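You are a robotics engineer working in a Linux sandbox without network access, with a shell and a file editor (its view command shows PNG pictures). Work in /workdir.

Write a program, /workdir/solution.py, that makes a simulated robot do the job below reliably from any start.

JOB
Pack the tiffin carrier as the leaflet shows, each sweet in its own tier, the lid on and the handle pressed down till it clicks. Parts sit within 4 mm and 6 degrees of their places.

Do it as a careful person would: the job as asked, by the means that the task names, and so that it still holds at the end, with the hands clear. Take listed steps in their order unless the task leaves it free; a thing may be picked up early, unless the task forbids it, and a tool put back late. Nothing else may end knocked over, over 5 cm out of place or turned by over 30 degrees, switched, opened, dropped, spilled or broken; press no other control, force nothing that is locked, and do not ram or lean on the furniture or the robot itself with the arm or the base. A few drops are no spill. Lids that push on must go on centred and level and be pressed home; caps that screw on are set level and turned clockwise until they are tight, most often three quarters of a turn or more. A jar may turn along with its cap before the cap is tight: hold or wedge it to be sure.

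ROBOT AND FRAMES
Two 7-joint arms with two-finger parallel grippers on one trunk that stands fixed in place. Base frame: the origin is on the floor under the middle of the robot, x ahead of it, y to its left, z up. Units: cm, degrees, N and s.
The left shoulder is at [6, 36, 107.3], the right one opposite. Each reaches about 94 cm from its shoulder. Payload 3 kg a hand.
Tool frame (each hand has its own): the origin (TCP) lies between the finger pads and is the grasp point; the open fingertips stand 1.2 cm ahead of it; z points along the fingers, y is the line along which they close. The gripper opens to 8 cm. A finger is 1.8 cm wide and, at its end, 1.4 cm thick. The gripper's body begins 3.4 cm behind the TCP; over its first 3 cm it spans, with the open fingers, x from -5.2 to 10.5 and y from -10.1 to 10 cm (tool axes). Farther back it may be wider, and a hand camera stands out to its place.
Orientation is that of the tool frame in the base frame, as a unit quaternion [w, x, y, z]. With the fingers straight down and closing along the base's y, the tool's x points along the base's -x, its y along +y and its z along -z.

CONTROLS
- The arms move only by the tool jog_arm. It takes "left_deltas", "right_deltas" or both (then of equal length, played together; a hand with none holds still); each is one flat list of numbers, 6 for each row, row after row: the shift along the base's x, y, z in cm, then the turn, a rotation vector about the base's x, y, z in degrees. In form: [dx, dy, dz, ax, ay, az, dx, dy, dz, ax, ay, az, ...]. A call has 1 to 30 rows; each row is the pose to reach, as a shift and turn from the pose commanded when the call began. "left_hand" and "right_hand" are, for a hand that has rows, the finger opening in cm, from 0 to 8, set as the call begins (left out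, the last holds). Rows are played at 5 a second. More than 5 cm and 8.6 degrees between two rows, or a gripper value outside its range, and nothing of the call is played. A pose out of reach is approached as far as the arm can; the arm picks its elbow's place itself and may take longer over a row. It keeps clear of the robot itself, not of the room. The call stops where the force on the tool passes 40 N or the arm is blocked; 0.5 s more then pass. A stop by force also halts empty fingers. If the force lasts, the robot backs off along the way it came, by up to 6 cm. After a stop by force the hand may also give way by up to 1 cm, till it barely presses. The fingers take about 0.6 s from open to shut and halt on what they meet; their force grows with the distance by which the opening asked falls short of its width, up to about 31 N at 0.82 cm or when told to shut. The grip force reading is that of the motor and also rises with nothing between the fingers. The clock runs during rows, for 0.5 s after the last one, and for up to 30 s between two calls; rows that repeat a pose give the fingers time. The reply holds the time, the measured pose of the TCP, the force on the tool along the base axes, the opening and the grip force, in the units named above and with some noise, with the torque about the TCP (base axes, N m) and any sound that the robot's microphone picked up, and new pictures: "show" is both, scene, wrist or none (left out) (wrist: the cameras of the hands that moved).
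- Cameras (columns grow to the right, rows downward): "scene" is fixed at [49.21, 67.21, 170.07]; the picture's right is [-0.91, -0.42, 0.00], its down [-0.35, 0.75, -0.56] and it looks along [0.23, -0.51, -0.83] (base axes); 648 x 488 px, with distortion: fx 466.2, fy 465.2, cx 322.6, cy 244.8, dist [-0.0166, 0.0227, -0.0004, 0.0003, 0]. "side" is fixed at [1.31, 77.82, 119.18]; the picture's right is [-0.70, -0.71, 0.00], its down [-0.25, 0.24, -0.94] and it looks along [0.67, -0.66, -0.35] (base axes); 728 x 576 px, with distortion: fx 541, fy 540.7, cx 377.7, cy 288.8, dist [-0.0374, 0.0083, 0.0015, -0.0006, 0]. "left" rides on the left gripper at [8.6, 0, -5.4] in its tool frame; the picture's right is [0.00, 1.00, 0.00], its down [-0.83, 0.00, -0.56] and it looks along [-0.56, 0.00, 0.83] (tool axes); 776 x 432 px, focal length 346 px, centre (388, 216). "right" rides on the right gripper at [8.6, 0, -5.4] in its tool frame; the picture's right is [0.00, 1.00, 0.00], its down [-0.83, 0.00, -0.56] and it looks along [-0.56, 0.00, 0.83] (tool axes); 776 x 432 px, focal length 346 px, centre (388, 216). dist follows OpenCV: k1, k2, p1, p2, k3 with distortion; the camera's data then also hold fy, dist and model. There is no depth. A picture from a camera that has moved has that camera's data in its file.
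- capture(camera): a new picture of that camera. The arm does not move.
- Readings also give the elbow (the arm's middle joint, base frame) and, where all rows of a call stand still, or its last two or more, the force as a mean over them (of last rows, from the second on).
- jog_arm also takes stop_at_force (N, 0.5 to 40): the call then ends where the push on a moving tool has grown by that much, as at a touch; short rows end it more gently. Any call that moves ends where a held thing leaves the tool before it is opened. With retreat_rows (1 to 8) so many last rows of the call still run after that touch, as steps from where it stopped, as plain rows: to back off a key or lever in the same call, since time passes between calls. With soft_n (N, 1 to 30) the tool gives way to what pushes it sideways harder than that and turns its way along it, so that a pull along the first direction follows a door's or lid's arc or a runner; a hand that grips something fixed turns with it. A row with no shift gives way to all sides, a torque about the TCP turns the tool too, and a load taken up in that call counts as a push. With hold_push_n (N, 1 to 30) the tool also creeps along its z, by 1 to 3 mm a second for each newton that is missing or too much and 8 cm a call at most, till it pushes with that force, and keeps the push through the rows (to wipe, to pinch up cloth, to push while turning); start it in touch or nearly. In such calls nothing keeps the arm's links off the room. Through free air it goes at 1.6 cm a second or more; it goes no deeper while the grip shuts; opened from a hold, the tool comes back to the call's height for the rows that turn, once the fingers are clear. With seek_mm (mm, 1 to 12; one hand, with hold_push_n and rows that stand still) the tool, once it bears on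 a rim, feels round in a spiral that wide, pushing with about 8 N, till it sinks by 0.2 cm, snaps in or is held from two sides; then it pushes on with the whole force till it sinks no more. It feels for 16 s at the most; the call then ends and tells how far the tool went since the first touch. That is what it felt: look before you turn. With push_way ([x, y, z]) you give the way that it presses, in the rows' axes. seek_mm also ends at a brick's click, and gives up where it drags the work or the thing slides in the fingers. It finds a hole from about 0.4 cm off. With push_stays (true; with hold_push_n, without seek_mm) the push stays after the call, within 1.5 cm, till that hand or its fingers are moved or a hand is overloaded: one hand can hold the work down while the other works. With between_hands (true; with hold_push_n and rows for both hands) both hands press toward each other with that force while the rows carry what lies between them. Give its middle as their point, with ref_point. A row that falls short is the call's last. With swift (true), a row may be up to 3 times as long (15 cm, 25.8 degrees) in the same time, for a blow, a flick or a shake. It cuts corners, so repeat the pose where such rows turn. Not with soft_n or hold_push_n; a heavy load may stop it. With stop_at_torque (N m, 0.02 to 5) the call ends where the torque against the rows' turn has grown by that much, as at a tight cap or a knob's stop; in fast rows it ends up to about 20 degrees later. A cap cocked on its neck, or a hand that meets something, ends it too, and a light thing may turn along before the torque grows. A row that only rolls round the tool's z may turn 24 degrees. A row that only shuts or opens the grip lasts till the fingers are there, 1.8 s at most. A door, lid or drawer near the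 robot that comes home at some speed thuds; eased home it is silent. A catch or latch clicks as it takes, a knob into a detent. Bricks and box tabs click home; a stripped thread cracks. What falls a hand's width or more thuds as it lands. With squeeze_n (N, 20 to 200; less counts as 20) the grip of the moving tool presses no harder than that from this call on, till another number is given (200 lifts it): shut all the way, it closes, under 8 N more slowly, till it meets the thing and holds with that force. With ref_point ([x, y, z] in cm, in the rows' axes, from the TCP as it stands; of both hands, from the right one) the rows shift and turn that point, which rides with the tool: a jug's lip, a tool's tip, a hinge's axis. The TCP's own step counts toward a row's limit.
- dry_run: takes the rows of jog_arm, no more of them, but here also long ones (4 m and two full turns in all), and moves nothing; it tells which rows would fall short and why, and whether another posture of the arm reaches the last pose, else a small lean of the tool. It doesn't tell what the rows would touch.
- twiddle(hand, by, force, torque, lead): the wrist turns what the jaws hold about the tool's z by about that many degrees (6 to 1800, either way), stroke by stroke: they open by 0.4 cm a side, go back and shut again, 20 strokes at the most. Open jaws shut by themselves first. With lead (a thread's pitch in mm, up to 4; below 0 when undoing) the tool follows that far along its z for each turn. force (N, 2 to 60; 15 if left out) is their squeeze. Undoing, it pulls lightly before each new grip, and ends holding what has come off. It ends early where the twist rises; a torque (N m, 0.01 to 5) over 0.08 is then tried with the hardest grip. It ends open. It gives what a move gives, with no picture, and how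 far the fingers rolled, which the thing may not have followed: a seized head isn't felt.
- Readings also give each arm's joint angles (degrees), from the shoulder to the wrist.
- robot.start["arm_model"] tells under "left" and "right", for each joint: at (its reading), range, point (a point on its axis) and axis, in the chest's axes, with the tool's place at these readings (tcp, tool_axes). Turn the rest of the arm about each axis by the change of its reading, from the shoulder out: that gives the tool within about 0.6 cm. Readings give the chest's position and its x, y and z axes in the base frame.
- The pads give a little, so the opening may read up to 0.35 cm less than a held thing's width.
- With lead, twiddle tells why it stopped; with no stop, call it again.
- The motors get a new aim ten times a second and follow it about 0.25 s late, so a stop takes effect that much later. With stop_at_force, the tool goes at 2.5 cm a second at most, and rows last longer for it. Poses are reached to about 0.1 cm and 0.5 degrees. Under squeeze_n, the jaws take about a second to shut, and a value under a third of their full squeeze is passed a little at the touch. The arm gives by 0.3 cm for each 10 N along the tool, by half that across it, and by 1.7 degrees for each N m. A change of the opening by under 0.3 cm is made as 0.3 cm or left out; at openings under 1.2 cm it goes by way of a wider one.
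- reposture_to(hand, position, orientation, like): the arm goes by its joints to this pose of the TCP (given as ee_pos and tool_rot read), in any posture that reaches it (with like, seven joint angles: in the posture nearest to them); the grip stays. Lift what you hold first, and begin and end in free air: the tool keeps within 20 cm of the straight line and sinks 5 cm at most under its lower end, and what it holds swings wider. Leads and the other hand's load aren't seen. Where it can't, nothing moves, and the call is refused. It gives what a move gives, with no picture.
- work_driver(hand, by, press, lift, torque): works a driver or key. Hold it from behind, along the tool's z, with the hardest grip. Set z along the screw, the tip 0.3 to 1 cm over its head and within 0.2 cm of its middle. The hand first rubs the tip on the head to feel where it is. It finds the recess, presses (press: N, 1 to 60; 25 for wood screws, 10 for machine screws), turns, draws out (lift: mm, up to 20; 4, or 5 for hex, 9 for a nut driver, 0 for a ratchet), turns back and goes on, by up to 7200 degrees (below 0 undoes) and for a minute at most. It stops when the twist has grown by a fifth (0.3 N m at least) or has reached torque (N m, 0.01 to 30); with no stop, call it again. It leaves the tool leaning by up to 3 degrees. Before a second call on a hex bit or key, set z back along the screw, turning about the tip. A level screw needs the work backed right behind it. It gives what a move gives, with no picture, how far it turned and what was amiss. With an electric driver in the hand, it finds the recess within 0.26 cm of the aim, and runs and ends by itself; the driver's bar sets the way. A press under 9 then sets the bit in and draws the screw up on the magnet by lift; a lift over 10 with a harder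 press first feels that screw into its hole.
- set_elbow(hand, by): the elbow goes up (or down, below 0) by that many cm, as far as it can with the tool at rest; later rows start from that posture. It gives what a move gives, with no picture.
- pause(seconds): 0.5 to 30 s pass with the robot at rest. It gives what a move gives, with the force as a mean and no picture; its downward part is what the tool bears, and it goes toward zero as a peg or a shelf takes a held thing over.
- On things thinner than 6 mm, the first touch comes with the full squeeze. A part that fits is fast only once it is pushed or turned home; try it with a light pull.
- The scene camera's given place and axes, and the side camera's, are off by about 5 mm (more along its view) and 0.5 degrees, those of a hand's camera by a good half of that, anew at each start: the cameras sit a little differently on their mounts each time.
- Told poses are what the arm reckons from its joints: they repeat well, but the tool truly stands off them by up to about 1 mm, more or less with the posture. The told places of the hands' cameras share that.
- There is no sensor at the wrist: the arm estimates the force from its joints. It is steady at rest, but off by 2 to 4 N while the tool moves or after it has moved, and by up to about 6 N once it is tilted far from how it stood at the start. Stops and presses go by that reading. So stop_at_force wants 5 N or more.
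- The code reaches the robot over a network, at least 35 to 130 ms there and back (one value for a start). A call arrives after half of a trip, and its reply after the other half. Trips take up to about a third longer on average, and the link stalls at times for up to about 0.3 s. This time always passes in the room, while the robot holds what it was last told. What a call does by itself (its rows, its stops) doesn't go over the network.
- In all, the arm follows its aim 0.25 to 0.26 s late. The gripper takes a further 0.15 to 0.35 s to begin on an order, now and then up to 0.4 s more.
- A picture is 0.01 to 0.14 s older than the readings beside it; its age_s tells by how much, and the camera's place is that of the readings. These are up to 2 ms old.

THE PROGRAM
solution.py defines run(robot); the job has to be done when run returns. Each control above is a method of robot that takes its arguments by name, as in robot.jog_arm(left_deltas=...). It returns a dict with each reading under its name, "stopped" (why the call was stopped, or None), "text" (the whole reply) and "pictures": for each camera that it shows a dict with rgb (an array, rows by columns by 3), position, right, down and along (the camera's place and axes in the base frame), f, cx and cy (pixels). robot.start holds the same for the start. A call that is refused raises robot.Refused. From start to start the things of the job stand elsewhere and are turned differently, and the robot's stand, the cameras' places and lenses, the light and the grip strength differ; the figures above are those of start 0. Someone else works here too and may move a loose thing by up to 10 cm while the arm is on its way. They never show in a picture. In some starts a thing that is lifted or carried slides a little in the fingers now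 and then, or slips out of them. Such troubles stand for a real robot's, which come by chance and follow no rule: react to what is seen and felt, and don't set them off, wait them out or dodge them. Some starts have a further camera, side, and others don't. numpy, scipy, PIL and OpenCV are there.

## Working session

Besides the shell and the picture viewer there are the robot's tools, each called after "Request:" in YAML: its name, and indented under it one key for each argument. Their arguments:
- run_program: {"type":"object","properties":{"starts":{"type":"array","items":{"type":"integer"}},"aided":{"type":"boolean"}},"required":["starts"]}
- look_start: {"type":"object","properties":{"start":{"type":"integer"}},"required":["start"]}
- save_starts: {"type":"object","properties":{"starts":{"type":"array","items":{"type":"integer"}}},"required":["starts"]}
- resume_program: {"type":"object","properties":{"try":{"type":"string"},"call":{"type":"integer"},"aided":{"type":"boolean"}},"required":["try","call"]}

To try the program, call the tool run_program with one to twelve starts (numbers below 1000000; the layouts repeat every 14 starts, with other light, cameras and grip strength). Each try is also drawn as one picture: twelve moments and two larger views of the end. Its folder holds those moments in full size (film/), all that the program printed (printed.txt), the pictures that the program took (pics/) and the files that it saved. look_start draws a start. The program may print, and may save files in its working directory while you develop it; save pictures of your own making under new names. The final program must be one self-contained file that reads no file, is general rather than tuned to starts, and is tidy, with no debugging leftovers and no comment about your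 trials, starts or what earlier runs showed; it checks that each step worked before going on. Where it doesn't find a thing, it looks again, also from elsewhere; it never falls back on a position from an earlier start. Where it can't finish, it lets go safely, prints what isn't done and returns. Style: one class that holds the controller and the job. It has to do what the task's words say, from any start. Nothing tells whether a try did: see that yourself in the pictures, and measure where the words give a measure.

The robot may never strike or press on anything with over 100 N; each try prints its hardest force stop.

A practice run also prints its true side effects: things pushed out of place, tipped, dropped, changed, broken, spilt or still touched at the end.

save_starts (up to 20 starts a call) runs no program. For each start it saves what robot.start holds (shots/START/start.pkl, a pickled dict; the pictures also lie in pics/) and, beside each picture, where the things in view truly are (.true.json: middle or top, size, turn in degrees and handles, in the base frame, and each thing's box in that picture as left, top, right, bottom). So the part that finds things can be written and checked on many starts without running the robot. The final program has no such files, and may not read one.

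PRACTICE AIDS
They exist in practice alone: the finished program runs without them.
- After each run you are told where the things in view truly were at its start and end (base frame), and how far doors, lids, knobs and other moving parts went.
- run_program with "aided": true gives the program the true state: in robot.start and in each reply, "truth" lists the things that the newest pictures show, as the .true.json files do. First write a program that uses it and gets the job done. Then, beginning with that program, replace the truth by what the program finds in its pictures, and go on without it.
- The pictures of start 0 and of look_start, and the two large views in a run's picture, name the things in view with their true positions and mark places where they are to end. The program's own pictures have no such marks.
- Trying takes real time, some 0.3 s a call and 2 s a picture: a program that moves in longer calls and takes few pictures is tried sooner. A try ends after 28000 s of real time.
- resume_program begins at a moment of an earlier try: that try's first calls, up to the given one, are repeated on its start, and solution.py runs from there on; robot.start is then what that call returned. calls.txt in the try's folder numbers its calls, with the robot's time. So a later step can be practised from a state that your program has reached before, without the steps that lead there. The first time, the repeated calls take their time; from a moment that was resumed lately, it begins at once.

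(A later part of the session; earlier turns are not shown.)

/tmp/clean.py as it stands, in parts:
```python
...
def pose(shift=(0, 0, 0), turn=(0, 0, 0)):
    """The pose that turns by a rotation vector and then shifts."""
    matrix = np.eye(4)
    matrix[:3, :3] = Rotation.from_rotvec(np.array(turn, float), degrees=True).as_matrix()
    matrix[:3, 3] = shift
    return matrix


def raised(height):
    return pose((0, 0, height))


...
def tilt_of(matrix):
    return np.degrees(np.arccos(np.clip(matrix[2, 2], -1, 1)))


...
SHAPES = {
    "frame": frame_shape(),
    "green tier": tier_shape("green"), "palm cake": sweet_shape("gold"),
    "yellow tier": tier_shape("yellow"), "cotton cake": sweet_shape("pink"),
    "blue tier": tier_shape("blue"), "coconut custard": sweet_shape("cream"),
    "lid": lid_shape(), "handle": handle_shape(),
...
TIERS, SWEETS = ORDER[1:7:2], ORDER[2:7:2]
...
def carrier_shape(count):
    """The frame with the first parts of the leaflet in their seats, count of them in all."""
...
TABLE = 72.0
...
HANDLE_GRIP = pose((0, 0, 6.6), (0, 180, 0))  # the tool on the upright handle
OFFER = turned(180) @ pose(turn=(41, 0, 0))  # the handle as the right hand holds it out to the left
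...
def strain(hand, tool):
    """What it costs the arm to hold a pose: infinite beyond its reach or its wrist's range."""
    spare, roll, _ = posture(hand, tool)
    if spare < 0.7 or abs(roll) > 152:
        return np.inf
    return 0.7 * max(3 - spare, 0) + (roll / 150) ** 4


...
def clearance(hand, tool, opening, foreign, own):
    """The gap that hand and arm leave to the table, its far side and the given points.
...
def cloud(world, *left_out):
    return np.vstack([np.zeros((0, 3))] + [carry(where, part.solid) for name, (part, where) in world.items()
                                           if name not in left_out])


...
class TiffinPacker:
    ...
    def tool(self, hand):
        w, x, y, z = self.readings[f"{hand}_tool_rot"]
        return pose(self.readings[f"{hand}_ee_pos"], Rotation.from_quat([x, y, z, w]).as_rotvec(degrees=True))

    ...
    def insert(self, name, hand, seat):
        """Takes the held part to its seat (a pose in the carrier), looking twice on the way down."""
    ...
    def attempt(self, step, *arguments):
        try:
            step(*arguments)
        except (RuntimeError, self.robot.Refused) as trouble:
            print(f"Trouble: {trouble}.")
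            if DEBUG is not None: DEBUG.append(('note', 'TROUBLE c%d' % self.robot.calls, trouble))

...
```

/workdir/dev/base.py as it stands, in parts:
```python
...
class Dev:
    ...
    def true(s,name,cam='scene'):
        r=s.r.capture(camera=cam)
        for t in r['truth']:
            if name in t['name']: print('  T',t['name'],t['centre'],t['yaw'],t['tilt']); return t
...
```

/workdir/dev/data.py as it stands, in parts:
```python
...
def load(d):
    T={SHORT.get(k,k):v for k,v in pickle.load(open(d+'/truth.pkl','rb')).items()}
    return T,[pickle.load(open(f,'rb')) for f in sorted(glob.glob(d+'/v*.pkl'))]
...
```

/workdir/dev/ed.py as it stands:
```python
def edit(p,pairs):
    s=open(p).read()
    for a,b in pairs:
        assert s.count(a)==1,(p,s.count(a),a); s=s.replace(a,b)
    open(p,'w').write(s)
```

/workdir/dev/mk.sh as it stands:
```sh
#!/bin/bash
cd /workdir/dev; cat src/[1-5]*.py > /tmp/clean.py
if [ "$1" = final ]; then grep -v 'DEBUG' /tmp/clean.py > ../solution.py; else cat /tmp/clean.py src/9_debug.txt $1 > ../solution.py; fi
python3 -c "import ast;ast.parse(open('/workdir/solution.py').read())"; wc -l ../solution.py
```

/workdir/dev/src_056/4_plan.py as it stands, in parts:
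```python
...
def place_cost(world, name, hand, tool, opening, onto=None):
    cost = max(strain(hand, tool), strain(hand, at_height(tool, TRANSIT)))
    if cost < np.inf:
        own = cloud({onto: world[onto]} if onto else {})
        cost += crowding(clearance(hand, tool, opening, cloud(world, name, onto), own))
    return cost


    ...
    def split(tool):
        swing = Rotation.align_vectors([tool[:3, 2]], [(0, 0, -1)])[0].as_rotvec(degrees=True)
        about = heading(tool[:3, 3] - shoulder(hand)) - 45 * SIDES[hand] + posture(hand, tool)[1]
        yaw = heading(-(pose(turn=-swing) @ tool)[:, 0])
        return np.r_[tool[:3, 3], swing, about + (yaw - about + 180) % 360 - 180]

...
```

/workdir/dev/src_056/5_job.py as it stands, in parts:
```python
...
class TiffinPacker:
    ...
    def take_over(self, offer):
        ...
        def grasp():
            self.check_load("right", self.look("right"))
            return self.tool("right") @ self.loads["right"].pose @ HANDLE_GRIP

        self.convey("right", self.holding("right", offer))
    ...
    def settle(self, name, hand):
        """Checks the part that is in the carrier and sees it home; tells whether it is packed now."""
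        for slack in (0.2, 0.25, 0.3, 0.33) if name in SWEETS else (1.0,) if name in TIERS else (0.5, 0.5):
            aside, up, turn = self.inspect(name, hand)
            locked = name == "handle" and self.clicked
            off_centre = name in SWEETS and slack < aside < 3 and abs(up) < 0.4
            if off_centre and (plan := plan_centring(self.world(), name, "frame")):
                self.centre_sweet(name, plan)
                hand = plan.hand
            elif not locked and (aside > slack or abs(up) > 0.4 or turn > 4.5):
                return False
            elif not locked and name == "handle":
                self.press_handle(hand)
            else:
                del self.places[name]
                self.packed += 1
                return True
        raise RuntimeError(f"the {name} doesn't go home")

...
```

View /tmp/m.png

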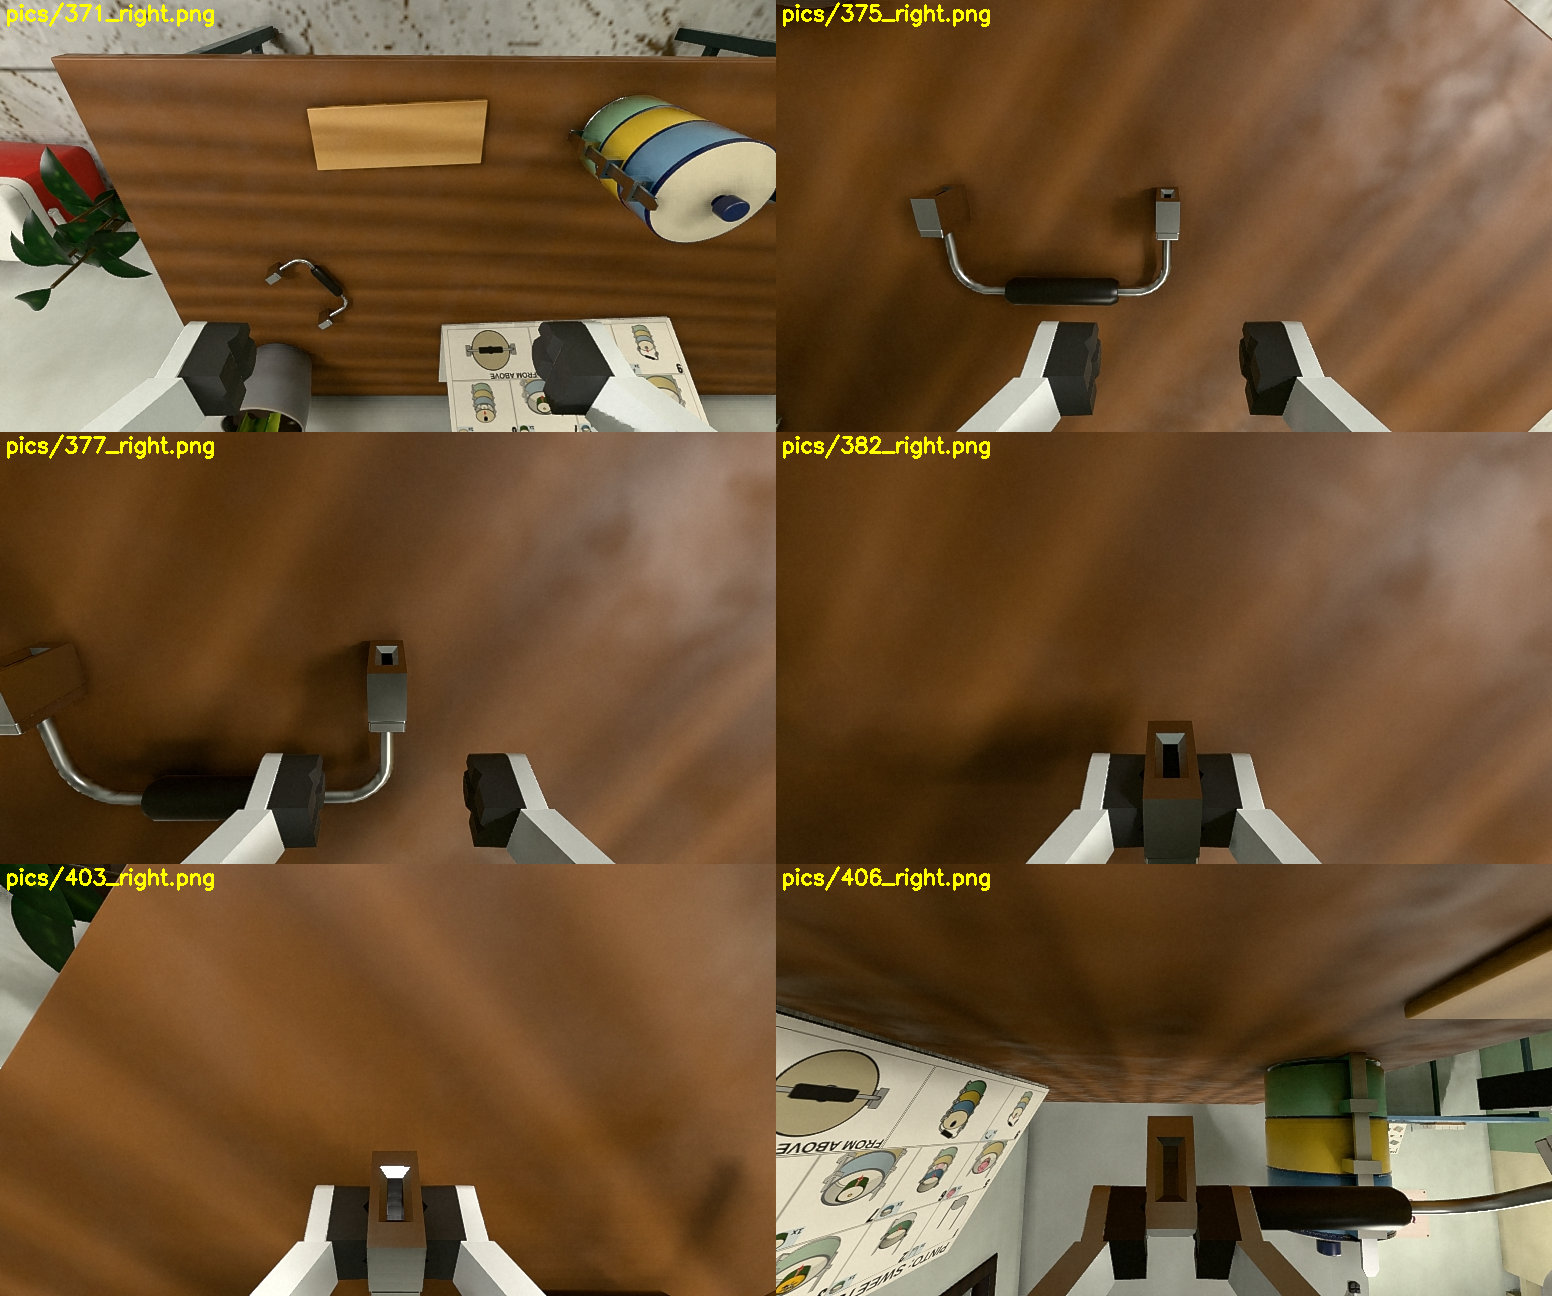

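```bash
cd /workdir; sed -n 1,20p dev/src/4_plan.py; sed -n 100,135p dev/src/4_plan.py; sed -n 200,217p dev/src/4_plan.py; cat > solution.py <<'E'
def run(robot):
    s=robot.start
    print(s['text'][:1800])
    for c in ('left','right','scene','side'):
        try:
            r=robot.capture(camera=c)
            print([(t['name'],t['centre'],t['yaw'],t['tilt']) for t in r.get('truth',[]) if t['name'] in('tiffin handle','leaflet')])
        except Exception as e: print(e)
E
```

```text
# ------------------------------------------------------------------------------ planning
# A world maps the names of the things that stand on the table to their shapes and poses.

SIDES = {"left": 1, "right": -1}
SWEET_RELEASE = 5.3  # an opening just clear of a sweet, that fits inside a tier
TRANSIT = TABLE + 26  # a height of the TCP at which hand and load pass over the carrier
LEANS = (0, 10, -10, 20, -20, 30, -30, 40, -40)
NEAR_EDGE = 54.5  # x of the table's edge
HANDLE_GRIP = pose((0, 0, 6.6), (0, 180, 0))  # the tool on the upright handle
OFFER = turned(180) @ pose(turn=(41, 0, 0))  # the handle as the right hand holds it out to the left


def other_than(hand):
    return "right" if hand == "left" else "left"


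def shoulder(hand):
    return np.array([6, 36 * SIDES[hand], 107.3])
    return 0.7 * max(3 - spare, 0) + (roll / 150) ** 4


def hand_blocks(hand, opening):
    """The hand as boxes (centre, half size, rounding) in the tool frame; the first four are fingers."""
    y = opening / 2
    return np.array([(0, y + 0.72, 0.25, 0.9, 0.72, 0.95, 0), (0, -y - 0.72, 0.25, 0.9, 0.72, 0.95, 0),
                     (0, y + 1.3, -2.05, 1.05, 1.3, 1.35, 0), (0, -y - 1.3, -2.05, 1.05, 1.3, 1.35, 0),
                     (0, 0, -6.85, 3.1, 10.1, 3.45, 0), (-4.1, 0, -6.2, 1.1, 1.6, 1.8, 0),
                     (6.8, 0, -7, 3.7, 1.4, 3, 0), (0, 0, -20, 0, 0, 6, 4.5),
                     (3.9, 3.9 * SIDES[hand], -13.8, 0, 0, 0, 3)])


def clearance(hand, tool, opening, foreign, own):
    """The gap that hand and arm leave to the table, its far side and the given points.

    The fingers are free to touch the own points.
    """
    blocks, points = hand_blocks(hand, opening), np.r_[foreign, own]
    local = carry(inv(tool), points)
    near = np.flatnonzero(norm(local + (0, 0, 10), axis=1) < 22)
    gaps = norm(np.maximum(abs(local[near, None] - blocks[:, :3]) - blocks[:, 3:6], 0), axis=2) - blocks[:, 6]
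    gaps[near >= len(foreign), :4] = np.inf
    corners = carry(tool, blocks[:7, None, :3] + blocks[:7, None, 3:6] * CORNERS)
    heights = corners[..., 2] - TABLE
    tall = points[points[:, 2] > TABLE + 8]
    arm = norm(tall[:, None] - posture(hand, tool)[2], axis=2) - 6.5
    return min(gaps.min(initial=9), arm.min(initial=9), 5 * heights[:4].min(), heights[4:].min() - 0.8,
               (97 + 0.5 * heights - corners[..., 0]).min())


def crowding(gap):
    return max(2.5 - gap, 0) if gap > 0.5 else np.inf


def cloud(world, *left_out):
    return [world["frame"][1] @ raised(SEATS[name]) @ turn for turn in turns_of(name)]


def plan_packing(world, name):
    """The move that takes a part to its seat; for a lying handle, to where the left hand takes it over."""
    ways = [way for way in grips_of(name, world[name][1]) if name not in SWEETS or not way.lean]
    if name != "handle" or upright(world[name][1]):
        return plan_move(world, name, [(0, seat) for seat in seats_of(world, name)], ways, onto="frame")
    goals, others = [], cKDTree(cloud(world, name)[:, :2])
    for x, y, z in product((66, 73), range(-28, 21, 8), (5, 8, 12, 18, 27)):
        offer = pose((x, y, TABLE + z)) @ OFFER
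        room = others.query(carry(offer, SHAPES[name].solid)[:, :2])[0].min()
        cost = z / 4 + (73 - x) / 8 + crowding(room - 3)
        goals.append((cost + place_cost(world, name, "left", offer @ HANDLE_GRIP, 5), offer))
    ways = [way for way in ways if way.yaw == -90 and abs(way.lean) <= 10]
    return plan_move(world, name, goals, ways, ["right"])
```

Request:
resume_program:
  try: "057_start150"
  call: 369
  aided: true

```text
start 150: the program ran to its end; ended at 529 s after 4 calls; force stops 0; side effects: pinto handle is still touched; pinto lid is still touched; picture: runs/059_start150/film.png
truly, at the start (base frame, cm): tiffin frame middle [66.1, 7.8, 80.7], turned -154.0 degrees; green tiffin tier middle [85.9, 32.8, 74.6], turned -133.0 degrees; palm cake middle [67.2, -24.3, 74.4], turned -167.0 degrees; yellow tiffin tier middle [64.5, 30.7, 74.6], turned 106.0 degrees; cotton cake middle [80.6, 18.9, 73.6], turned -113.0 degrees; blue tiffin tier middle [86.2, -8.6, 74.6], turned 135.0 degrees; coconut custard middle [76.2, -26.5, 73.6], turned -65.0 degrees; tiffin lid middle [66.4, 51.5, 73.8], turned -4.0 degrees; tiffin handle middle [91.0, -28.6, 73.3], turned -147.0 degrees; sweets board middle [64.2, -14.9, 72.4], turned -87.0 degrees
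truly, at the end (base frame, cm): tiffin frame middle [64.1, 14.0, 80.7], turned -91.0 degrees; green tiffin tier middle [64.1, 14.0, 74.9], turned 89.0 degrees; yellow tiffin tier middle [64.2, 14.0, 79.7], turned 89.0 degrees; blue tiffin tier middle [64.1, 14.0, 84.5], turned 89.0 degrees; tiffin lid middle [64.1, 14.0, 88.3], turned -35.0 degrees; tiffin handle middle [73.2, -8.0, 80.7], turned 180.0 degrees; sweets board middle [64.2, -14.9, 72.4], turned -87.0 degrees; leaflet middle [109.9, 15.7, 85.3], turned -87.0 degrees; snake plant middle [113.0, -38.0, 97.0], turned -90.0 degrees
time_s: 528.5
left_ee_pos: [73.38, -2.43, 83.56]
left_tool_rot: [0.529, 0.848, -0.029, 0.006]
left_contact_force: [0.2, -0.6, -2.7]
left_moment: [0.32, -0.14, -0.03]
left_width: 4.48
left_gripper_force: 0.1
left_joint angles: [-9.5, 67.1, 44.0, 79.4, 39.8, 38.6, -207.6]
left_elbow: [37.92, 35.51, 114.11]
right_ee_pos: [79.72, -11.7, 81.25]
right_tool_rot: [-0.293, 0.646, -0.645, -0.283]
right_contact_force: [1.0, -1.8, -1.5]
right_moment: [0.13, 0.06, 0.2]
right_width: 1.26
right_gripper_force: 38.2
right_joint angles: [-11.6, 66.1, 33.8, 71.0, 24.5, 46.3, -104.5]
right_elbow: [37.9, -37.9, 113.9]
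left joints allow a turn about the tool's z of: [40.0, -330.0]
the left wrist leant on something, up to 23 N
chest position: [-0.06, -0.02, 107.31]
chest axes: [[1.0, 0.0, 0.0005], [0.0, 1.0, 0.0001], [-0.0005, -0.0001, 1.0]]
[('tiffin handle', [73.2, -8.0, 80.8], 180.0, 69), ('leaflet', [109.9, 15.7, 85.3], -87.0, 0)]
[('tiffin handle', [73.2, -8.0, 80.8], 180.0, 69), ('leaflet', [109.9, 15.7, 85.3], -87.0, 0)]
[('tiffin handle', [73.2, -8.0, 80.8], 180.0, 69), ('leaflet', [109.9, 15.7, 85.3], -87.0, 0)]
[('tiffin handle', [73.2, -8.0, 80.7], 180.0, 69), ('leaflet', [109.9, 15.7, 85.3], -87.0, 0)]
```

```bash
cd /workdir/dev; ./mk.sh final; sed -n 134,200p src/4_plan.py; sed -n 236,265p src/4_plan.py; python3 - <<'E'
import glob,re,numpy as np
rows=[]
for f in sorted(glob.glob('/workdir/runs/0[45]*/log.txt')):
    L=[l for l in open(f) if l.startswith('  SEAT') and ('cake' in l or 'custard' in l)]
    last={}
    for l in L:
        m=re.match(r'  SEAT c\d+ (\w+ \w+) \[(.*?)\] \S+ err\[(.*?)\].*true \[(.*?)\]',l)
        if m: last.setdefault(m[1],[]).append([np.array(m[i].split(),float)[:2] for i in (2,3,4)])
    for n,v in last.items(): rows.append((f.split('/')[3],n,len(v),*v[-1],v[0][0]))
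meas=np.array([r[3] for r in rows]); true=np.array([r[5] for r in rows]); first=np.array([r[6] for r in rows])
ok=np.linalg.norm(meas,axis=1)<0.4
print(len(rows),ok.sum())
d=(true-meas)[ok]; print('true-meas mean',d.mean(0),'sd',d.std(0))
print('true aside pct',np.percentile(np.linalg.norm(true[ok],axis=1),[50,80,90,95,99,100]).round(2))
print('meas aside pct',np.percentile(np.linalg.norm(meas[ok],axis=1),[50,80,90,95,99,100]).round(2))
plain=np.array([r[0][:3] not in('055','054','053','050','049','048') for r in rows])
print('first aside pct',np.percentile(np.linalg.norm(first[plain],axis=1),[30,50,70,80,90,95,99,100]).round(2))
for r in rows:
    if 0.25<np.linalg.norm(r[5])<0.6: print(r)
E
```

```text
1595 ../solution.py

def cloud(world, *left_out):
    return np.vstack([np.zeros((0, 3))] + [carry(where, part.solid) for name, (part, where) in world.items()
                                           if name not in left_out])


def at_height(tool, height):
    """The pose raised to that height, if it is lower."""
    return raised(max(height - tool[2, 3], 0)) @ tool


def grips_of(name, where):
    return BAR_GRIPS if name == "handle" and upright(where) else GRIPS[name]


def grasp_pose(name, where):
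    return levelled(where, 2.4) if name in SWEETS and upright(where) else where


def pick_cost(world, name, hand, grip):
    part, where = world[name]
    tool = grasp_pose(name, where) @ grip.pose
    foreign, own = cloud(world, name), carry(where, part.solid)
    askew = 15 * abs(where[:3, 2] @ tool[:3, 1]) * (name in SWEETS)
    gap = min(clearance(hand, tool @ raised(back), grip.opening, foreign, own) for back in (0, -5))
    return askew + crowding(gap)


def place_cost(world, name, hand, tool, opening, onto=None):
    cost = max(strain(hand, tool), strain(hand, at_height(tool, TRANSIT)))
    if cost < np.inf:
        own = cloud({onto: world[onto]} if onto else {})
        cost += crowding(clearance(hand, tool, opening, cloud(world, name, onto), own))
    return cost


def plan_move(world, name, goals, ways, hands=SIDES, onto=None, suits=lambda goal: True):
    """The cheapest hand, grip and goal to bring a part to one of the goals (cost, pose), or None."""
    where = grasp_pose(name, world[name][1])
    picks = [(grip.cost + strain(hand, where @ grip.pose), hand, grip) for hand in hands for grip in ways]
    best, placings, suited = Record(cost=np.inf), {}, {}
    for cost, hand, grip in sorted(picks, key=lambda pick: pick[0]):
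        if cost >= best.cost:
            break
        cost += pick_cost(world, name, hand, grip)
        for index, (extra, goal) in enumerate(goals):
            if cost + extra >= best.cost:
                continue
            tool = goal @ grip.held
            key = hand, (tool.round(2) + 0).tobytes()
            if key not in placings:
                placings[key] = place_cost(world, name, hand, tool, grip.opening, onto)
            if cost + extra + placings[key] < best.cost:
                if index not in suited:
                    suited[index] = suits(goal)
                if suited[index]:
                    best = Record(cost=cost + extra + placings[key], hand=hand, grip=grip, goal=goal)
    return best if best.cost < np.inf else None


def turns_of(name):
    """The turns about its axis that leave a part the same."""
    return [turned(yaw) for yaw in range(0, 360, 15 if name in SWEETS or name == "lid" else 180)]


def seats_of(world, name):
    return [world["frame"][1] @ raised(SEATS[name]) @ turn for turn in turns_of(name)]
    return min((at_height(pose(shift) @ tool, TRANSIT) for shift in shifts), key=cost)


def plan_centring(world, name, holder):
    """The hand, its pose and its opening to take a sweet inside its tier, and the shift toward the middle.

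    holder: the tier, or "frame" if that is in the carrier.
    """
    where, axis = world[name][1], world[holder][1][:3, 3]
    inward, ways = (axis - where[:3, 3]) * (1, 1, 0), []
    for yaw, lean, aside, opening in product(range(0, 360, 4), LEANS[:5], (0, 0.7, -0.7), (5.8, 5.5)):
        tool = down(carry(where, (0, 0, 3.2)), yaw, lean) @ pose((aside, 0, 0))
        corners = CORNERS * (0.9, opening / 2 + 1.75, 1.2)
        corners[:, 1] -= 0.25 * CORNERS[:, 1] * CORNERS[:, 2]  # the fingers taper
        extent = norm((carry(tool, corners) - axis)[:, :2], axis=1).max()
        if extent < 5.38:
            cost = 15 * max(extent - 5.3, 0) + 2 * abs(aside) + abs(lean) / 10 + 6 * (5.8 - opening)
            ways.append((cost, tool, opening))
    best = Record(cost=np.inf)
    for (cost, tool, opening), hand in product(sorted(ways, key=lambda way: way[0]), SIDES):
        if cost < best.cost:
            cost += place_cost(world, name, hand, tool, opening, holder)
        for extra, shift in ((0, pose(inward)), (3, pose(inward / 2))):
            if cost + extra < best.cost:
                total = cost + extra + place_cost(world, name, hand, shift @ tool, opening, holder)
                if total < best.cost:
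                    best = Record(cost=total, hand=hand, tool=tool, opening=opening, shift=shift)
    return best if best.cost < np.inf else None


152 150
true-meas mean [ 0.00926667 -0.00613333] sd [0.06347805 0.06192239]
true aside pct [0.1  0.2  0.22 0.22 0.31 0.36]
meas aside pct [0.1  0.15 0.17 0.19 0.23 0.24]
first aside pct [0.08 0.1  0.13 0.16 0.19 0.25 0.35 0.39]
('045_start103', 'cotton cake', 1, array([ 0.11, -0.16]), array([-0.14, -0.01]), array([ 0.2, -0.2]), array([ 0.11, -0.16]))
('054_start128', 'cotton cake', 2, array([-0.02,  0.24]), array([0.17, 0.23]), array([-0.1,  0.3]), array([0.18, 0.13]))
('055_start135', 'palm cake', 2, array([-0.18, -0.16]), array([-0.  ,  0.06]), array([-0.2, -0.3]), array([-0.05, -0.4 ]))
('058_start140', 'palm cake', 1, array([-0.17,  0.02]), array([-0.12,  0.01]), array([-0.3,  0. ]), array([-0.17,  0.02]))
```

```bash
cd /workdir; cat > dev/caps.py <<'E'
import sys,glob,json
d='/workdir/runs/'+sys.argv[1]
caps=[l.split() for l in open(d+'/calls.txt') if 'capture' in l]
pics=[f for f in sorted(glob.glob(d+'/pics/*.json')) if not f.split('/')[-1].startswith('000')]
print(len(caps),len(pics))
for c,p in list(zip(caps,pics))[-int(sys.argv[2]):]:
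    print(c[0],c[1],p.split('/')[-1][:-5],json.load(open(p))['position'])
E
python3 dev/caps.py 057_start157 32; cat > solution.py <<'E'
def run(robot):
    for c in ('left','right','scene'):
        r=robot.capture(camera=c)
        print(c,[(t['name'],t['centre']) for t in r.get('truth',[]) if t['name'] in('tiffin frame','blue tiffin tier','coconut custard','tiffin lid')])
E
```

```text
86 86
229 332.1 263_right [87.7, -16.11, 86.08]
234 337.6 268_right [87.78, -16.15, 83.95]
237 343.1 271_right [70.12, -1.39, 101.34]
243 347.6 278_right [70.32, -1.6, 95.97]
252 358.8 287_right [70.25, -1.69, 105.39]
254 362.2 289_right [47.25, -15.99, 115.45]
256 364.7 291_left [47.24, 32.18, 115.35]
260 373.8 296_left [61.98, 26.6, 91.94]
262 375.0 298_left [62.07, 26.59, 84.52]
270 384.3 306_left [62.05, 26.56, 82.49]
273 389.1 310_left [70.53, 13.76, 100.07]
282 397.0 319_left [70.7, 13.66, 95.98]
292 409.2 330_left [70.66, 13.76, 105.31]
294 412.5 332_left [47.41, 31.86, 115.28]
296 414.7 334_right [47.33, -15.91, 115.42]
300 421.5 338_left [74.88, 54.63, 89.14]
302 422.7 340_left [75.2, 54.85, 81.23]
308 429.1 346_left [76.79, 55.1, 79.86]
312 437.3 351_left [69.93, 14.84, 97.37]
317 440.8 356_left [70.32, 15.01, 95.68]
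325 450.1 364_left [70.35, 15.05, 101.72]
327 453.2 366_left [47.36, 31.99, 115.33]
329 456.1 368_right [47.14, -16.15, 115.5]
333 462.4 373_right [71.54, -30.92, 92.91]
335 464.4 375_right [71.44, -30.91, 85.51]
340 469.8 380_right [71.23, -31.76, 83.78]
342 473.3 382_right [59.38, -37.5, 78.48]
346 482.4 387_right [59.36, -37.49, 78.49]
358 505.6 399_left [75.87, 15.58, 103.94]
362 508.5 404_left [75.74, 15.28, 102.38]
371 518.3 413_left [75.74, 15.38, 105.16]
378 529.6 420_left [76.11, 15.48, 105.25]
```

Request:
resume_program:
  try: "057_start157"
  call: 292
  aided: true

```text
start 157: the program ran to its end; ended at 410 s after 3 calls; force stops 0; side effects: none; picture: runs/060_start157/film.png
truly, at the start (base frame, cm): tiffin frame middle [80.9, 12.3, 80.7], turned -84.0 degrees; green tiffin tier middle [84.9, 32.8, 74.6], turned -174.0 degrees; palm cake middle [66.0, -19.3, 74.1], turned 74.0 degrees; yellow tiffin tier middle [65.6, 31.6, 74.6], turned -24.0 degrees; cotton cake middle [66.6, 16.9, 73.6], turned -112.0 degrees; blue tiffin tier middle [82.0, -8.0, 74.6], turned -23.0 degrees; coconut custard middle [58.8, 18.6, 73.6], turned 89.0 degrees; tiffin lid middle [86.5, 56.3, 73.8], turned 140.0 degrees; tiffin handle middle [79.7, -23.0, 73.3], turned 170.0 degrees; sweets board middle [64.6, -6.8, 72.4], turned -85.0 degrees
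truly, at the end (base frame, cm): tiffin frame middle [75.9, 7.0, 80.7], turned -90.0 degrees; green tiffin tier middle [75.9, 6.9, 74.9], turned -90.0 degrees; palm cake middle [75.7, 6.9, 74.5], turned -59.0 degrees; yellow tiffin tier middle [75.9, 7.0, 79.7], turned -90.0 degrees; cotton cake middle [76.0, 7.0, 79.3], turned -142.0 degrees; blue tiffin tier middle [75.9, 6.9, 84.5], turned -90.0 degrees; coconut custard middle [75.7, 6.9, 84.1], turned 148.0 degrees; tiffin lid middle [86.5, 56.3, 73.8], turned 140.0 degrees; tiffin handle middle [79.7, -23.0, 73.3], turned 170.0 degrees; sweets board middle [64.6, -6.7, 72.4], turned -85.0 degrees; leaflet middle [110.3, 17.8, 85.3], turned -85.0 degrees
left [('tiffin frame', [75.9, 7.0, 80.7]), ('blue tiffin tier', [75.9, 6.9, 84.5]), ('coconut custard', [75.7, 6.9, 84.1]), ('tiffin lid', [86.5, 56.3, 73.8])]
right [('tiffin frame', [75.9, 7.0, 80.7]), ('blue tiffin tier', [75.9, 6.9, 84.5]), ('coconut custard', [75.7, 6.9, 84.1]), ('tiffin lid', [86.5, 56.3, 73.8])]
scene [('tiffin frame', [75.9, 7.0, 80.7]), ('blue tiffin tier', [75.9, 6.9, 84.5]), ('coconut custard', [75.7, 6.9, 84.1]), ('tiffin lid', [86.5, 56.3, 73.8])]
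```

View /workdir/runs/057_start157/pics/330_left.png

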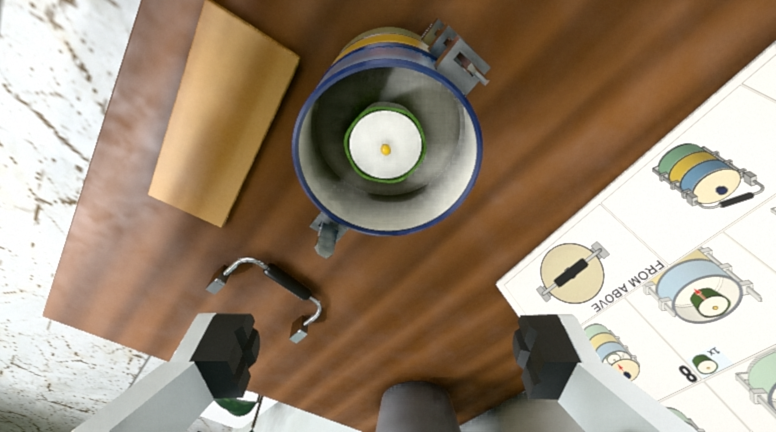

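```bash
cd /workdir/dev; ./mk.sh final; cat > /tmp/ho.py <<'E'
import sys,glob,pickle; sys.path.insert(0,'/workdir/dev')
import numpy as np
exec(open('/workdir/solution.py').read())
np.set_printoptions(precision=1,suppress=True)
def gaps(world,tool):
    return [clearance('left',tool@raised(b),5,cloud(world,'handle'),np.zeros((0,3))) for b in (0,-6,-12)],[strain('left',tool@raised(b)) for b in (0,-12)]
for d in sorted(glob.glob('/workdir/runs/05[1258]_*')+glob.glob('/workdir/runs/04[56]_*')):
    out=None
    for f in sorted(glob.glob(d+'/v*.pkl'))[-22:]:
        r=pickle.load(open(f,'rb'))
        l=r['loads'].get('right')
        if l and l.name=='handle' and tilt_of(r['tools']['right'])<150 and tilt_of(r['tools']['left'])<160:
            world={n:(carrier_shape(r['packed']) if n=='frame' else SHAPES[n],w) for n,w in r['places'].items()}
            h=r['tools']['right']@l.pose; g,s=gaps(world,h@HANDLE_GRIP)
            print(d[-12:],f[-8:-4],h[:3,3],'tilt %.0f'%tilt_of(h),'frame',r['places']['frame'][:2,3],np.array(g),np.array(s))
T=pose((73.38,-2.43,83.56),Rotation.from_quat([0.848,-0.029,0.006,0.529]).as_rotvec(degrees=True))@raised(3.5)
print(gaps({'frame':(carrier_shape(8),pose((64.1,14,TABLE),(0,0,-91)))},T))
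E
OMP_NUM_THREADS=1 python3 /tmp/ho.py
```

```text
1595 ../solution.py
045_start100 v306 [ 73.  -20.   84.1] tilt 40 frame [82.5 24.7] [9. 9. 9.] [0.5 0.5]
045_start101 v351 [ 73.  -19.9  84. ] tilt 41 frame [74.9  7.9] [2.6 2.3 4.6] [0.4 0.5]
045_start102 v305 [ 73.  -12.1  80. ] tilt 43 frame [62.1 16.3] [4.9 5.  5. ] [0.7 0.7]
045_start103 v374 [ 73.  -12.   79.9] tilt 41 frame [66.9 59.8] [8. 9. 9.] [0.6 0.7]
045_start104 v343 [ 73.  -11.9  80. ] tilt 41 frame [70.3 63.9] [8.1 9.  9. ] [0.6 0.7]
/045_start94 v347 [ 73.  -12.   80.1] tilt 41 frame [64.1 14. ] [4.1 2.7 3.1] [0.6 0.7]
/045_start95 v328 [ 73.  -11.6  80.1] tilt 41 frame [66.  65.9] [8.3 9.  9. ] [0.6 0.7]
/045_start96 v391 [ 72.9 -12.   80. ] tilt 41 frame [64.8 27.8] [8. 9. 9.] [0.6 0.7]
/045_start97 v322 [ 73.  -20.1  84. ] tilt 41 frame [78.6 11.8] [8.1 6.5 6.5] [0.4 0.5]
/045_start98 v314 [ 66.  -27.9  79.9] tilt 40 frame [71.  3.] [5.1 2.8 2.8] [0.4 0.4]
/045_start99 v354 [ 72.9 -20.   84. ] tilt 42 frame [67.8  8. ] [3.  2.6 4.5] [0.5 0.5]
051_start103 v333 [ 73. -12.  80.] tilt 41 frame [66.9 60.8] [8. 9. 9.] [0.6 0.7]
051_start104 v308 [ 73.  -11.9  80. ] tilt 41 frame [66.3 64.9] [8. 9. 9.] [0.6 0.7]
051_start105 v313 [ 73.1 -12.1  80. ] tilt 41 frame [71.9 70.8] [8. 9. 9.] [0.6 0.7]
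/051_start82 v365 [ 73.1 -11.9  79.9] tilt 41 frame [64.9 27.8] [8. 9. 9.] [0.6 0.7]
052_start114 v296 [ 73.1 -19.9  84. ] tilt 41 frame [82.5 24.6] [9. 9. 9.] [0.4 0.5]
052_start115 v349 [ 66.1 -28.   80. ] tilt 42 frame [76.  7.] [8.  8.4 7.8] [0.4 0.5]
052_start116 v324 [ 73.1 -12.   79.9] tilt 41 frame [63. 16.] [4.9 4.5 4.5] [0.6 0.7]
052_start117 v370 [ 73. -12.  80.] tilt 41 frame [67.4 60.9] [8.2 9.  9. ] [0.6 0.7]
052_start118 v380 [ 73.1 -12.   80. ] tilt 41 frame [65.8 65. ] [8. 9. 9.] [0.6 0.7]
052_start118 v435 [ 73.  -12.2  80. ] tilt 42 frame [65.9 64.9] [7.8 9.  9. ] [0.7 0.7]
052_start119 v354 [ 73.1 -11.9  79.9] tilt 41 frame [71.7 70.9] [8.1 9.  9. ] [0.6 0.7]
052_start120 v338 [ 73. -12.  80.] tilt 41 frame [80.7 22. ] [8.  7.5 7.3] [0.6 0.7]
052_start121 v357 [ 73.  -11.9  80. ] tilt 40 frame [73.9 68. ] [8.2 9.  9. ] [0.6 0.7]
052_start122 v349 [ 73.  -11.9  80.1] tilt 42 frame [64.2 13.4] [3.5 2.1 2.7] [0.7 0.7]
052_start123 v316 [ 73.  -12.   80.1] tilt 42 frame [65.  68.9] [8.1 9.  9. ] [0.6 0.7]
052_start124 v402 [ 73.1 -12.   80. ] tilt 41 frame [65.8 27.3] [8.1 9.  9. ] [0.6 0.7]
052_start125 v320 [ 73.  -19.9  84.1] tilt 41 frame [78.7 12.1] [8.1 6.6 6.6] [0.4 0.5]
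055_start132 v401 [ 73.  -12.1  80. ] tilt 42 frame [65.9 64.7] [8. 9. 9.] [0.6 0.7]
055_start133 v598 [ 73.  -11.9  80. ] tilt 42 frame [72.2 70.9] [7.8 9.  9. ] [0.7 0.7]
055_start134 v535 [ 73.  -11.9  80.1] tilt 41 frame [65.  52.8] [8.2 9.  9. ] [0.6 0.7]
055_start135 v411 [ 73.  -12.1  80.2] tilt 43 frame [74.2 67.9] [7.9 9.  9. ] [0.7 0.7]
055_start136 v402 [ 73. -12.  80.] tilt 42 frame [64.  14.1] [4.2 2.6 2.9] [0.6 0.7]
055_start137 v524 [ 73.1 -12.   80.1] tilt 40 frame [65.  68.9] [8.4 9.  9. ] [0.6 0.6]
058_start140 v302 [ 66.1 -28.   80. ] tilt 41 frame [71.2  3.1] [5.2 2.7 2.6] [0.4 0.5]
058_start150 v449 [ 73.  -19.9  80. ] tilt 41 frame [63.9  5.2] [3.5 2.3 2.9] [0.7 0.5]
058_start155 v350 [ 72.9 -20.   84. ] tilt 41 frame [68.1  8. ] [2.9 2.6 4.5] [0.4 0.5]
058_start157 v355 [ 66.  -27.9  80.1] tilt 41 frame [76.  7.] [8.1 8.8 8.3] [0.4 0.5]
([np.float64(-1.9134313912032503), np.float64(1.0006044954976492), np.float64(0.5126499864708693)], [inf, inf])
```

```bash
cd /workdir/dev; python3 - <<'E'
from ed import edit
edit('src/4_plan.py',[('''def plan_packing(world, name):''','''def takeover_cost(world, handle):
    """What it costs the left hand to come in and take the handle, which is held out in that pose."""
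    return max(place_cost(world, "handle", "left", handle @ HANDLE_GRIP @ raised(back), 5)
               for back in (0, -6, -12))


def plan_packing(world, name):'''),
('''        goals.append((cost + place_cost(world, name, "left", offer @ HANDLE_GRIP, 5), offer))''',
 '''        goals.append((cost + takeover_cost(world, offer), offer))''')])
edit('src/5_job.py',[('''            return self.tool("right") @ self.loads["right"].pose @ HANDLE_GRIP
''','''            handle = self.tool("right") @ self.loads["right"].pose
            if takeover_cost(self.world(), handle) == np.inf:
                raise RuntimeError("the left hand has no room to take the handle as it hangs")
            return handle @ HANDLE_GRIP
'''),
('''(0.2, 0.25, 0.3, 0.33) if name in SWEETS''','''(0.15, 0.2, 0.25, 0.3) if name in SWEETS'''),
('''(aside > slack or abs(up) > 0.4 or turn > 4.5)''','''(aside > max(slack, 0.25) or abs(up) > 0.4 or turn > 4.5)''')])
E
./mk.sh final; awk 'length>110' ../solution.py; grep -n -B3 -A22 "^def can_lift" src/4_plan.py | sed -n 1,45p;  grep -E "PICK|TROUBLE|TRUE-MOVE" ../runs/058_start150/log.txt ../runs/058_start157/log.txt | cut -c12-170
```

```text
1604 ../solution.py
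330-    return min(filter(None, plans), key=lambda plan: plan.cost, default=None)
331-
332-
333:def can_lift(world, name):
334-    where = grasp_pose(name, world[name][1])
335-    return any(strain(hand, where @ grip.pose) < np.inf and pick_cost(world, name, hand, grip) < np.inf
336-               for grip in GRIPS[name] for hand in SIDES)
337-
338-
339-def outlook(world, first):
340-    """What packing the parts from the first on would cost, with the things standing as they do."""
341-    world, total = dict(world), 0
342-    for count in range(first, len(ORDER)):
343-        name = ORDER[count]
344-        world["frame"] = carrier_shape(count), world["frame"][1]
345-        if name in world:
346-            plan = plan_packing(world, name)
347-            total += plan.cost if plan else 10 if can_lift(world, name) else 100
348-            del world[name]
349-    return total
350-
351-
352-def plan_site(world, count, bare):
353-    """The move that stands the carrier where the rest is best packed, or None if it stands there."""
354-    part, where = world["frame"]
355-    lowest, best = outlook(world, count) - 4 if reach_into(where, "left") > 1.5 else np.inf, None
_start150/log.txt:PICK c18 frame left cost 1.1 lean 0 yaw -90 slant 0 from [66.18  7.76 72.  ] to [64. 14. 72.]
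_start150/log.txt:PICK c37 green tier left cost 2.1 lean 0 yaw -15 slant 0 from [86.05 32.84 71.95] to [71.54 15.1  72.32]
_start150/log.txt:PICK c71 palm cake right cost 3.7 lean 0 yaw 37.5 slant 0 from [ 67.29 -24.31  72.54] to [58. -2. 72.]
_start150/log.txt:PICK c102 palm cake left cost 1.1 lean 0 yaw 187.5 slant 0 from [57.99 -1.77 71.97] to [71.61 15.13 72.92]
_start150/log.txt:PICK c147 yellow tier left cost 0.3 lean 0 yaw 180 slant 0 from [64.56 30.78 72.07] to [71.56 15.09 77.12]
_start150/log.txt:TROUBLE c180 there is no way to bring the cotton cake to the carrier
_start150/log.txt:PICK c184 frame left cost 1.2 lean 0 yaw -90 slant 0 from [71.62 15.12 72.  ] to [64.  5. 72.]
_start150/log.txt:  TRUE-MOVE c194 green tier [71.5, 15.0, 74.9] [71.5, 15.4, 77.2] 91.0 91.0 1
_start150/log.txt:  TRUE-MOVE c194 palm cake [71.5, 14.9, 74.5] [71.5, 15.2, 76.9] -119.0 -120.0 1
_start150/log.txt:  TRUE-MOVE c201 green tier [71.5, 15.4, 77.2] [63.9, 4.8, 74.9] 91.0 90.0 0
_start150/log.txt:  TRUE-MOVE c201 palm cake [71.5, 15.2, 76.9] [63.9, 4.6, 74.5] -120.0 -120.0 0
_start150/log.txt:PICK c203 cotton cake left cost 1.4 lean 0 yaw 352.5 slant 0 from [80.75 18.96 72.15] to [64.    5.   77.72]
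_start150/log.txt:PICK c268 blue tier right cost 1.9 lean 0 yaw 0 slant 10 from [86.3  -8.48 71.83] to [64.03  5.18 81.92]
_start150/log.txt:PICK c302 coconut custard right cost 1.2 lean 0 yaw 142.5 slant 0 from [ 76.11 -26.54  72.22] to [64.06  5.03 82.52]
_start150/log.txt:PICK c365 lid left cost 0.0 lean 0 yaw 322.5 slant 0 from [66.57 51.53 72.13] to [63.96  5.13 86.55]
_start150/log.txt:PICK c394 handle right cost 2.7 lean 20 yaw -90 slant 0 from [ 93.09 -31.88  73.75] to [ 73.38 -39.62  73.75]
_start150/log.txt:PICK c415 handle right cost 3.5 lean 10 yaw -90 slant 0 from [ 73.52 -39.67  73.78] to [ 73. -20.  80.]
_start150/log.txt:TROUBLE c427 the handle slipped out of the fingers
_start150/log.txt:PICK c432 handle right cost 3.5 lean 10 yaw -90 slant 0 from [ 72.94 -39.99  73.72] to [ 73. -20.  80.]
_start157/log.txt:PICK c18 frame left cost 1.2 lean 0 yaw -90 slant 0 from [80.88 12.15 72.  ] to [76.  7. 72.]
_start157/log.txt:PICK c37 green tier left cost 4.7 lean 0 yaw 195 slant 0 from [84.91 32.74 71.97] to [83.84  7.04 72.32]
_start157/log.txt:TROUBLE c68 there is no way to bring the palm cake to the carrier
_start157/log.txt:PICK c72 frame left cost 1.9 lean -10 yaw -90 slant 0 from [83.84  6.99 72.  ] to [76.  7. 72.]
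_start157/log.txt:PICK c93 palm cake right cost 2.9 lean 0 yaw 97.5 slant 0 from [ 66.07 -19.24  72.15] to [ 58. -13.  72.]
_start157/log.txt:PICK c120 palm cake left cost 1.1 lean 0 yaw 337.5 slant 0 from [ 58.06 -12.88  71.82] to [75.93  7.02 72.92]
_start157/log.txt:PICK c154 yellow tier left cost 0.3 lean 0 yaw 180 slant 0 from [65.5  31.67 72.12] to [75.93  7.06 77.12]
_start157/log.txt:PICK c186 cotton cake left cost 1.6 lean 0 yaw 337.5 slant 0 from [66.64 16.99 72.1 ] to [75.94  7.   77.72]
_start157/log.txt:PICK c216 blue tier right cost 1.4 lean 0 yaw 0 slant 0 from [81.96 -7.95 72.  ] to [75.95  7.06 81.92]
_start157/log.txt:PICK c250 coconut custard left cost 1.1 lean 0 yaw 247.5 slant 0 from [58.76 18.67 71.9 ] to [76.02  7.01 82.52]
_start157/log.txt:PICK c287 lid left cost 1.6 lean -20 yaw 7.5 slant 0 from [86.43 56.15 72.14] to [75.96  7.04 86.55]
_start157/log.txt:TROUBLE c301 the lid slipped out of the fingers
_start157/log.txt:PICK c306 lid left cost 1.0 lean -10 yaw 7.5 slant 0 from [86.11 44.12 72.09] to [76.03  6.99 86.55]
_start157/log.txt:PICK c338 handle right cost 4.1 lean 10 yaw -90 slant 0 from [ 79.05 -26.78  73.68] to [ 66. -28.  80.]
```

```bash
cd /workdir/dev; cat > /tmp/ho2.py <<'E'
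import sys,glob,pickle,time
import numpy as np
np.set_printoptions(precision=1,suppress=True)
old={};new={}
exec(open('/workdir/dev/final_056.py').read(),old); exec(open('/workdir/solution.py').read(),new)
def world(m,r): return {n:(m['carrier_shape'](r['packed']) if n=='frame' else m['SHAPES'][n],w) for n,w in r['places'].items()}
for d in sorted(glob.glob('/workdir/runs/05[28]_*')):
    fs=sorted(glob.glob(d+'/v*.pkl'))
    for f in fs[-25:]:
        r=pickle.load(open(f,'rb'))
        if r['packed']==8 and 'handle' in r['places'] and not r['loads']:
            o=[]
            for m in(old,new):
                t=time.time(); p=m['plan_packing'](world(m,r),'handle'); o+=[(round(p.cost,1),p.goal[:3,3]) if p else None,'%.2fs'%(time.time()-t)]
            print(d[-12:],*o); break
    for f in fs[-25:]:
        r=pickle.load(open(f,'rb')); l=r['loads'].get('right')
        if l and l.name=='handle' and new['tilt_of'](r['tools']['right'])<150 and new['tilt_of'](r['tools']['left'])<160:
            print('     measured takeover cost %.1f'%new['takeover_cost'](world(new,r),r['tools']['right']@l.pose))
for d in sorted(glob.glob('/workdir/runs/052_*'))[2:6]:
    r=pickle.load(open(sorted(glob.glob(d+'/v*.pkl'))[8],'rb')); o=[]
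    if 'frame' not in r['places']: continue
    for m in(old,new):
        t=time.time(); p=m['plan_site'](world(m,r),1,r['bare']); o+=[p.goal[:3,3] if p else None,'%.1fs'%(time.time()-t)]
    print(d[-12:],*o)
E
OMP_NUM_THREADS=1 python3 /tmp/ho2.py
```

```text
052_start114 (np.float64(5.8), array([ 73., -20.,  84.])) 0.03s (np.float64(5.9), array([ 73., -20.,  84.])) 0.08s
     measured takeover cost 0.5
052_start115 (np.float64(4.1), array([ 66., -28.,  80.])) 0.04s (np.float64(4.1), array([ 66., -28.,  80.])) 0.09s
     measured takeover cost 0.5
052_start116 (np.float64(3.4), array([ 73., -12.,  80.])) 0.04s (np.float64(3.4), array([ 73., -12.,  80.])) 0.08s
     measured takeover cost 0.7
052_start117 (np.float64(3.4), array([ 73., -12.,  80.])) 0.04s (np.float64(3.4), array([ 73., -12.,  80.])) 0.08s
     measured takeover cost 0.7
052_start118 (np.float64(4.1), array([ 73., -12.,  80.])) 0.04s (np.float64(4.1), array([ 73., -12.,  80.])) 0.08s
     measured takeover cost 0.7
     measured takeover cost 0.7
     measured takeover cost 0.7
052_start119 (np.float64(5.7), array([ 73., -12.,  80.])) 0.03s (np.float64(5.7), array([ 73., -12.,  80.])) 0.07s
     measured takeover cost 0.7
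052_start120 (np.float64(3.6), array([ 73., -12.,  80.])) 0.03s (np.float64(3.6), array([ 73., -12.,  80.])) 0.07s
     measured takeover cost 0.7
052_start121 (np.float64(3.4), array([ 73., -12.,  80.])) 0.04s (np.float64(3.5), array([ 73., -12.,  80.])) 0.08s
     measured takeover cost 0.7
052_start122 None 0.03s None 0.07s
     measured takeover cost 1.1
052_start123 (np.float64(3.3), array([ 73., -12.,  80.])) 0.04s (np.float64(3.4), array([ 73., -12.,  80.])) 0.08s
     measured takeover cost 0.7
052_start124 None 0.02s None 0.07s
     measured takeover cost 0.7
052_start125 (np.float64(4.5), array([ 73., -20.,  84.])) 0.03s (np.float64(4.5), array([ 73., -20.,  84.])) 0.08s
     measured takeover cost 0.5
058_start140 (np.float64(4.1), array([ 66., -28.,  80.])) 0.03s (np.float64(4.2), array([ 66., -28.,  80.])) 0.08s
     measured takeover cost 0.5
058_start150 None 0.03s None 0.07s
     measured takeover cost 0.7
058_start155 (np.float64(3.6), array([ 73., -20.,  84.])) 0.03s (np.float64(3.7), array([ 73., -20.,  84.])) 0.08s
     measured takeover cost 0.5
058_start157 (np.float64(4.1), array([ 66., -28.,  80.])) 0.03s (np.float64(4.1), array([ 66., -28.,  80.])) 0.07s
     measured takeover cost 0.5
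052_start116 [63. 16. 72.] 0.4s [63. 16. 72.] 0.5s
052_start117 [67. 61. 72.] 4.2s [67. 61. 72.] 4.7s
052_start118 [66. 65. 72.] 4.9s [66. 65. 72.] 5.1s
052_start119 [72. 71. 72.] 4.5s [72. 71. 72.] 5.0s
```

```bash
cd /workdir/dev; cat > x_res.txt <<'E'

def run(robot):
    global DEBUG
    DEBUG=job=Dbg(Spy(robot))
    import glob
    job.bare=pickle.load(open(sorted(glob.glob('/workdir/runs/058_start150/v*.pkl'))[-1],'rb'))['bare']
    job.packed=8; job.sited=job.calibrated=True; job.places={'frame':pose((64.1,14,TABLE),(0,0,-91))}
    offer=pose((73,-12,80))@OFFER; p=inv(job.tool('right'))@offer
    job.loads={'right':Record(name='handle',pose=p,nominal=p)}
    job.attempt(job.take_over,offer)
    print('loads',list(job.loads))
    job.run()
E
./mk.sh x_res.txt
```

```text
1697 ../solution.py
```

Request:
resume_program:
  try: "057_start150"
  call: 362
  aided: true

```text
start 150: the program ran to its end; ended at 619 s after 69 calls; force stops 0; side effects: none; picture: runs/061_start150/film.png
truly, at the start (base frame, cm): tiffin frame middle [66.1, 7.8, 80.7], turned -154.0 degrees; green tiffin tier middle [85.9, 32.8, 74.6], turned -133.0 degrees; palm cake middle [67.2, -24.3, 74.4], turned -167.0 degrees; yellow tiffin tier middle [64.5, 30.7, 74.6], turned 106.0 degrees; cotton cake middle [80.6, 18.9, 73.6], turned -113.0 degrees; blue tiffin tier middle [86.2, -8.6, 74.6], turned 135.0 degrees; coconut custard middle [76.2, -26.5, 73.6], turned -65.0 degrees; tiffin lid middle [66.4, 51.5, 73.8], turned -4.0 degrees; tiffin handle middle [91.0, -28.6, 73.3], turned -147.0 degrees; sweets board middle [64.2, -14.9, 72.4], turned -87.0 degrees
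truly, at the end (base frame, cm): tiffin frame middle [64.1, 14.0, 80.7], turned -91.0 degrees; green tiffin tier middle [64.2, 14.0, 74.9], turned 89.0 degrees; palm cake middle [64.1, 13.9, 74.5], turned -68.0 degrees; yellow tiffin tier middle [64.2, 14.0, 79.7], turned 89.0 degrees; cotton cake middle [64.4, 13.9, 79.3], turned -8.0 degrees; blue tiffin tier middle [64.1, 14.0, 84.5], turned 89.0 degrees; coconut custard middle [64.2, 14.1, 84.1], turned 10.0 degrees; tiffin lid middle [64.1, 14.1, 88.3], turned -35.0 degrees; tiffin handle middle [64.1, 14.0, 91.5], turned -90.0 degrees
Trouble: the left hand has no room to take the handle as it hangs.
loads ['right']
The carrier is packed and its handle has clicked.
```

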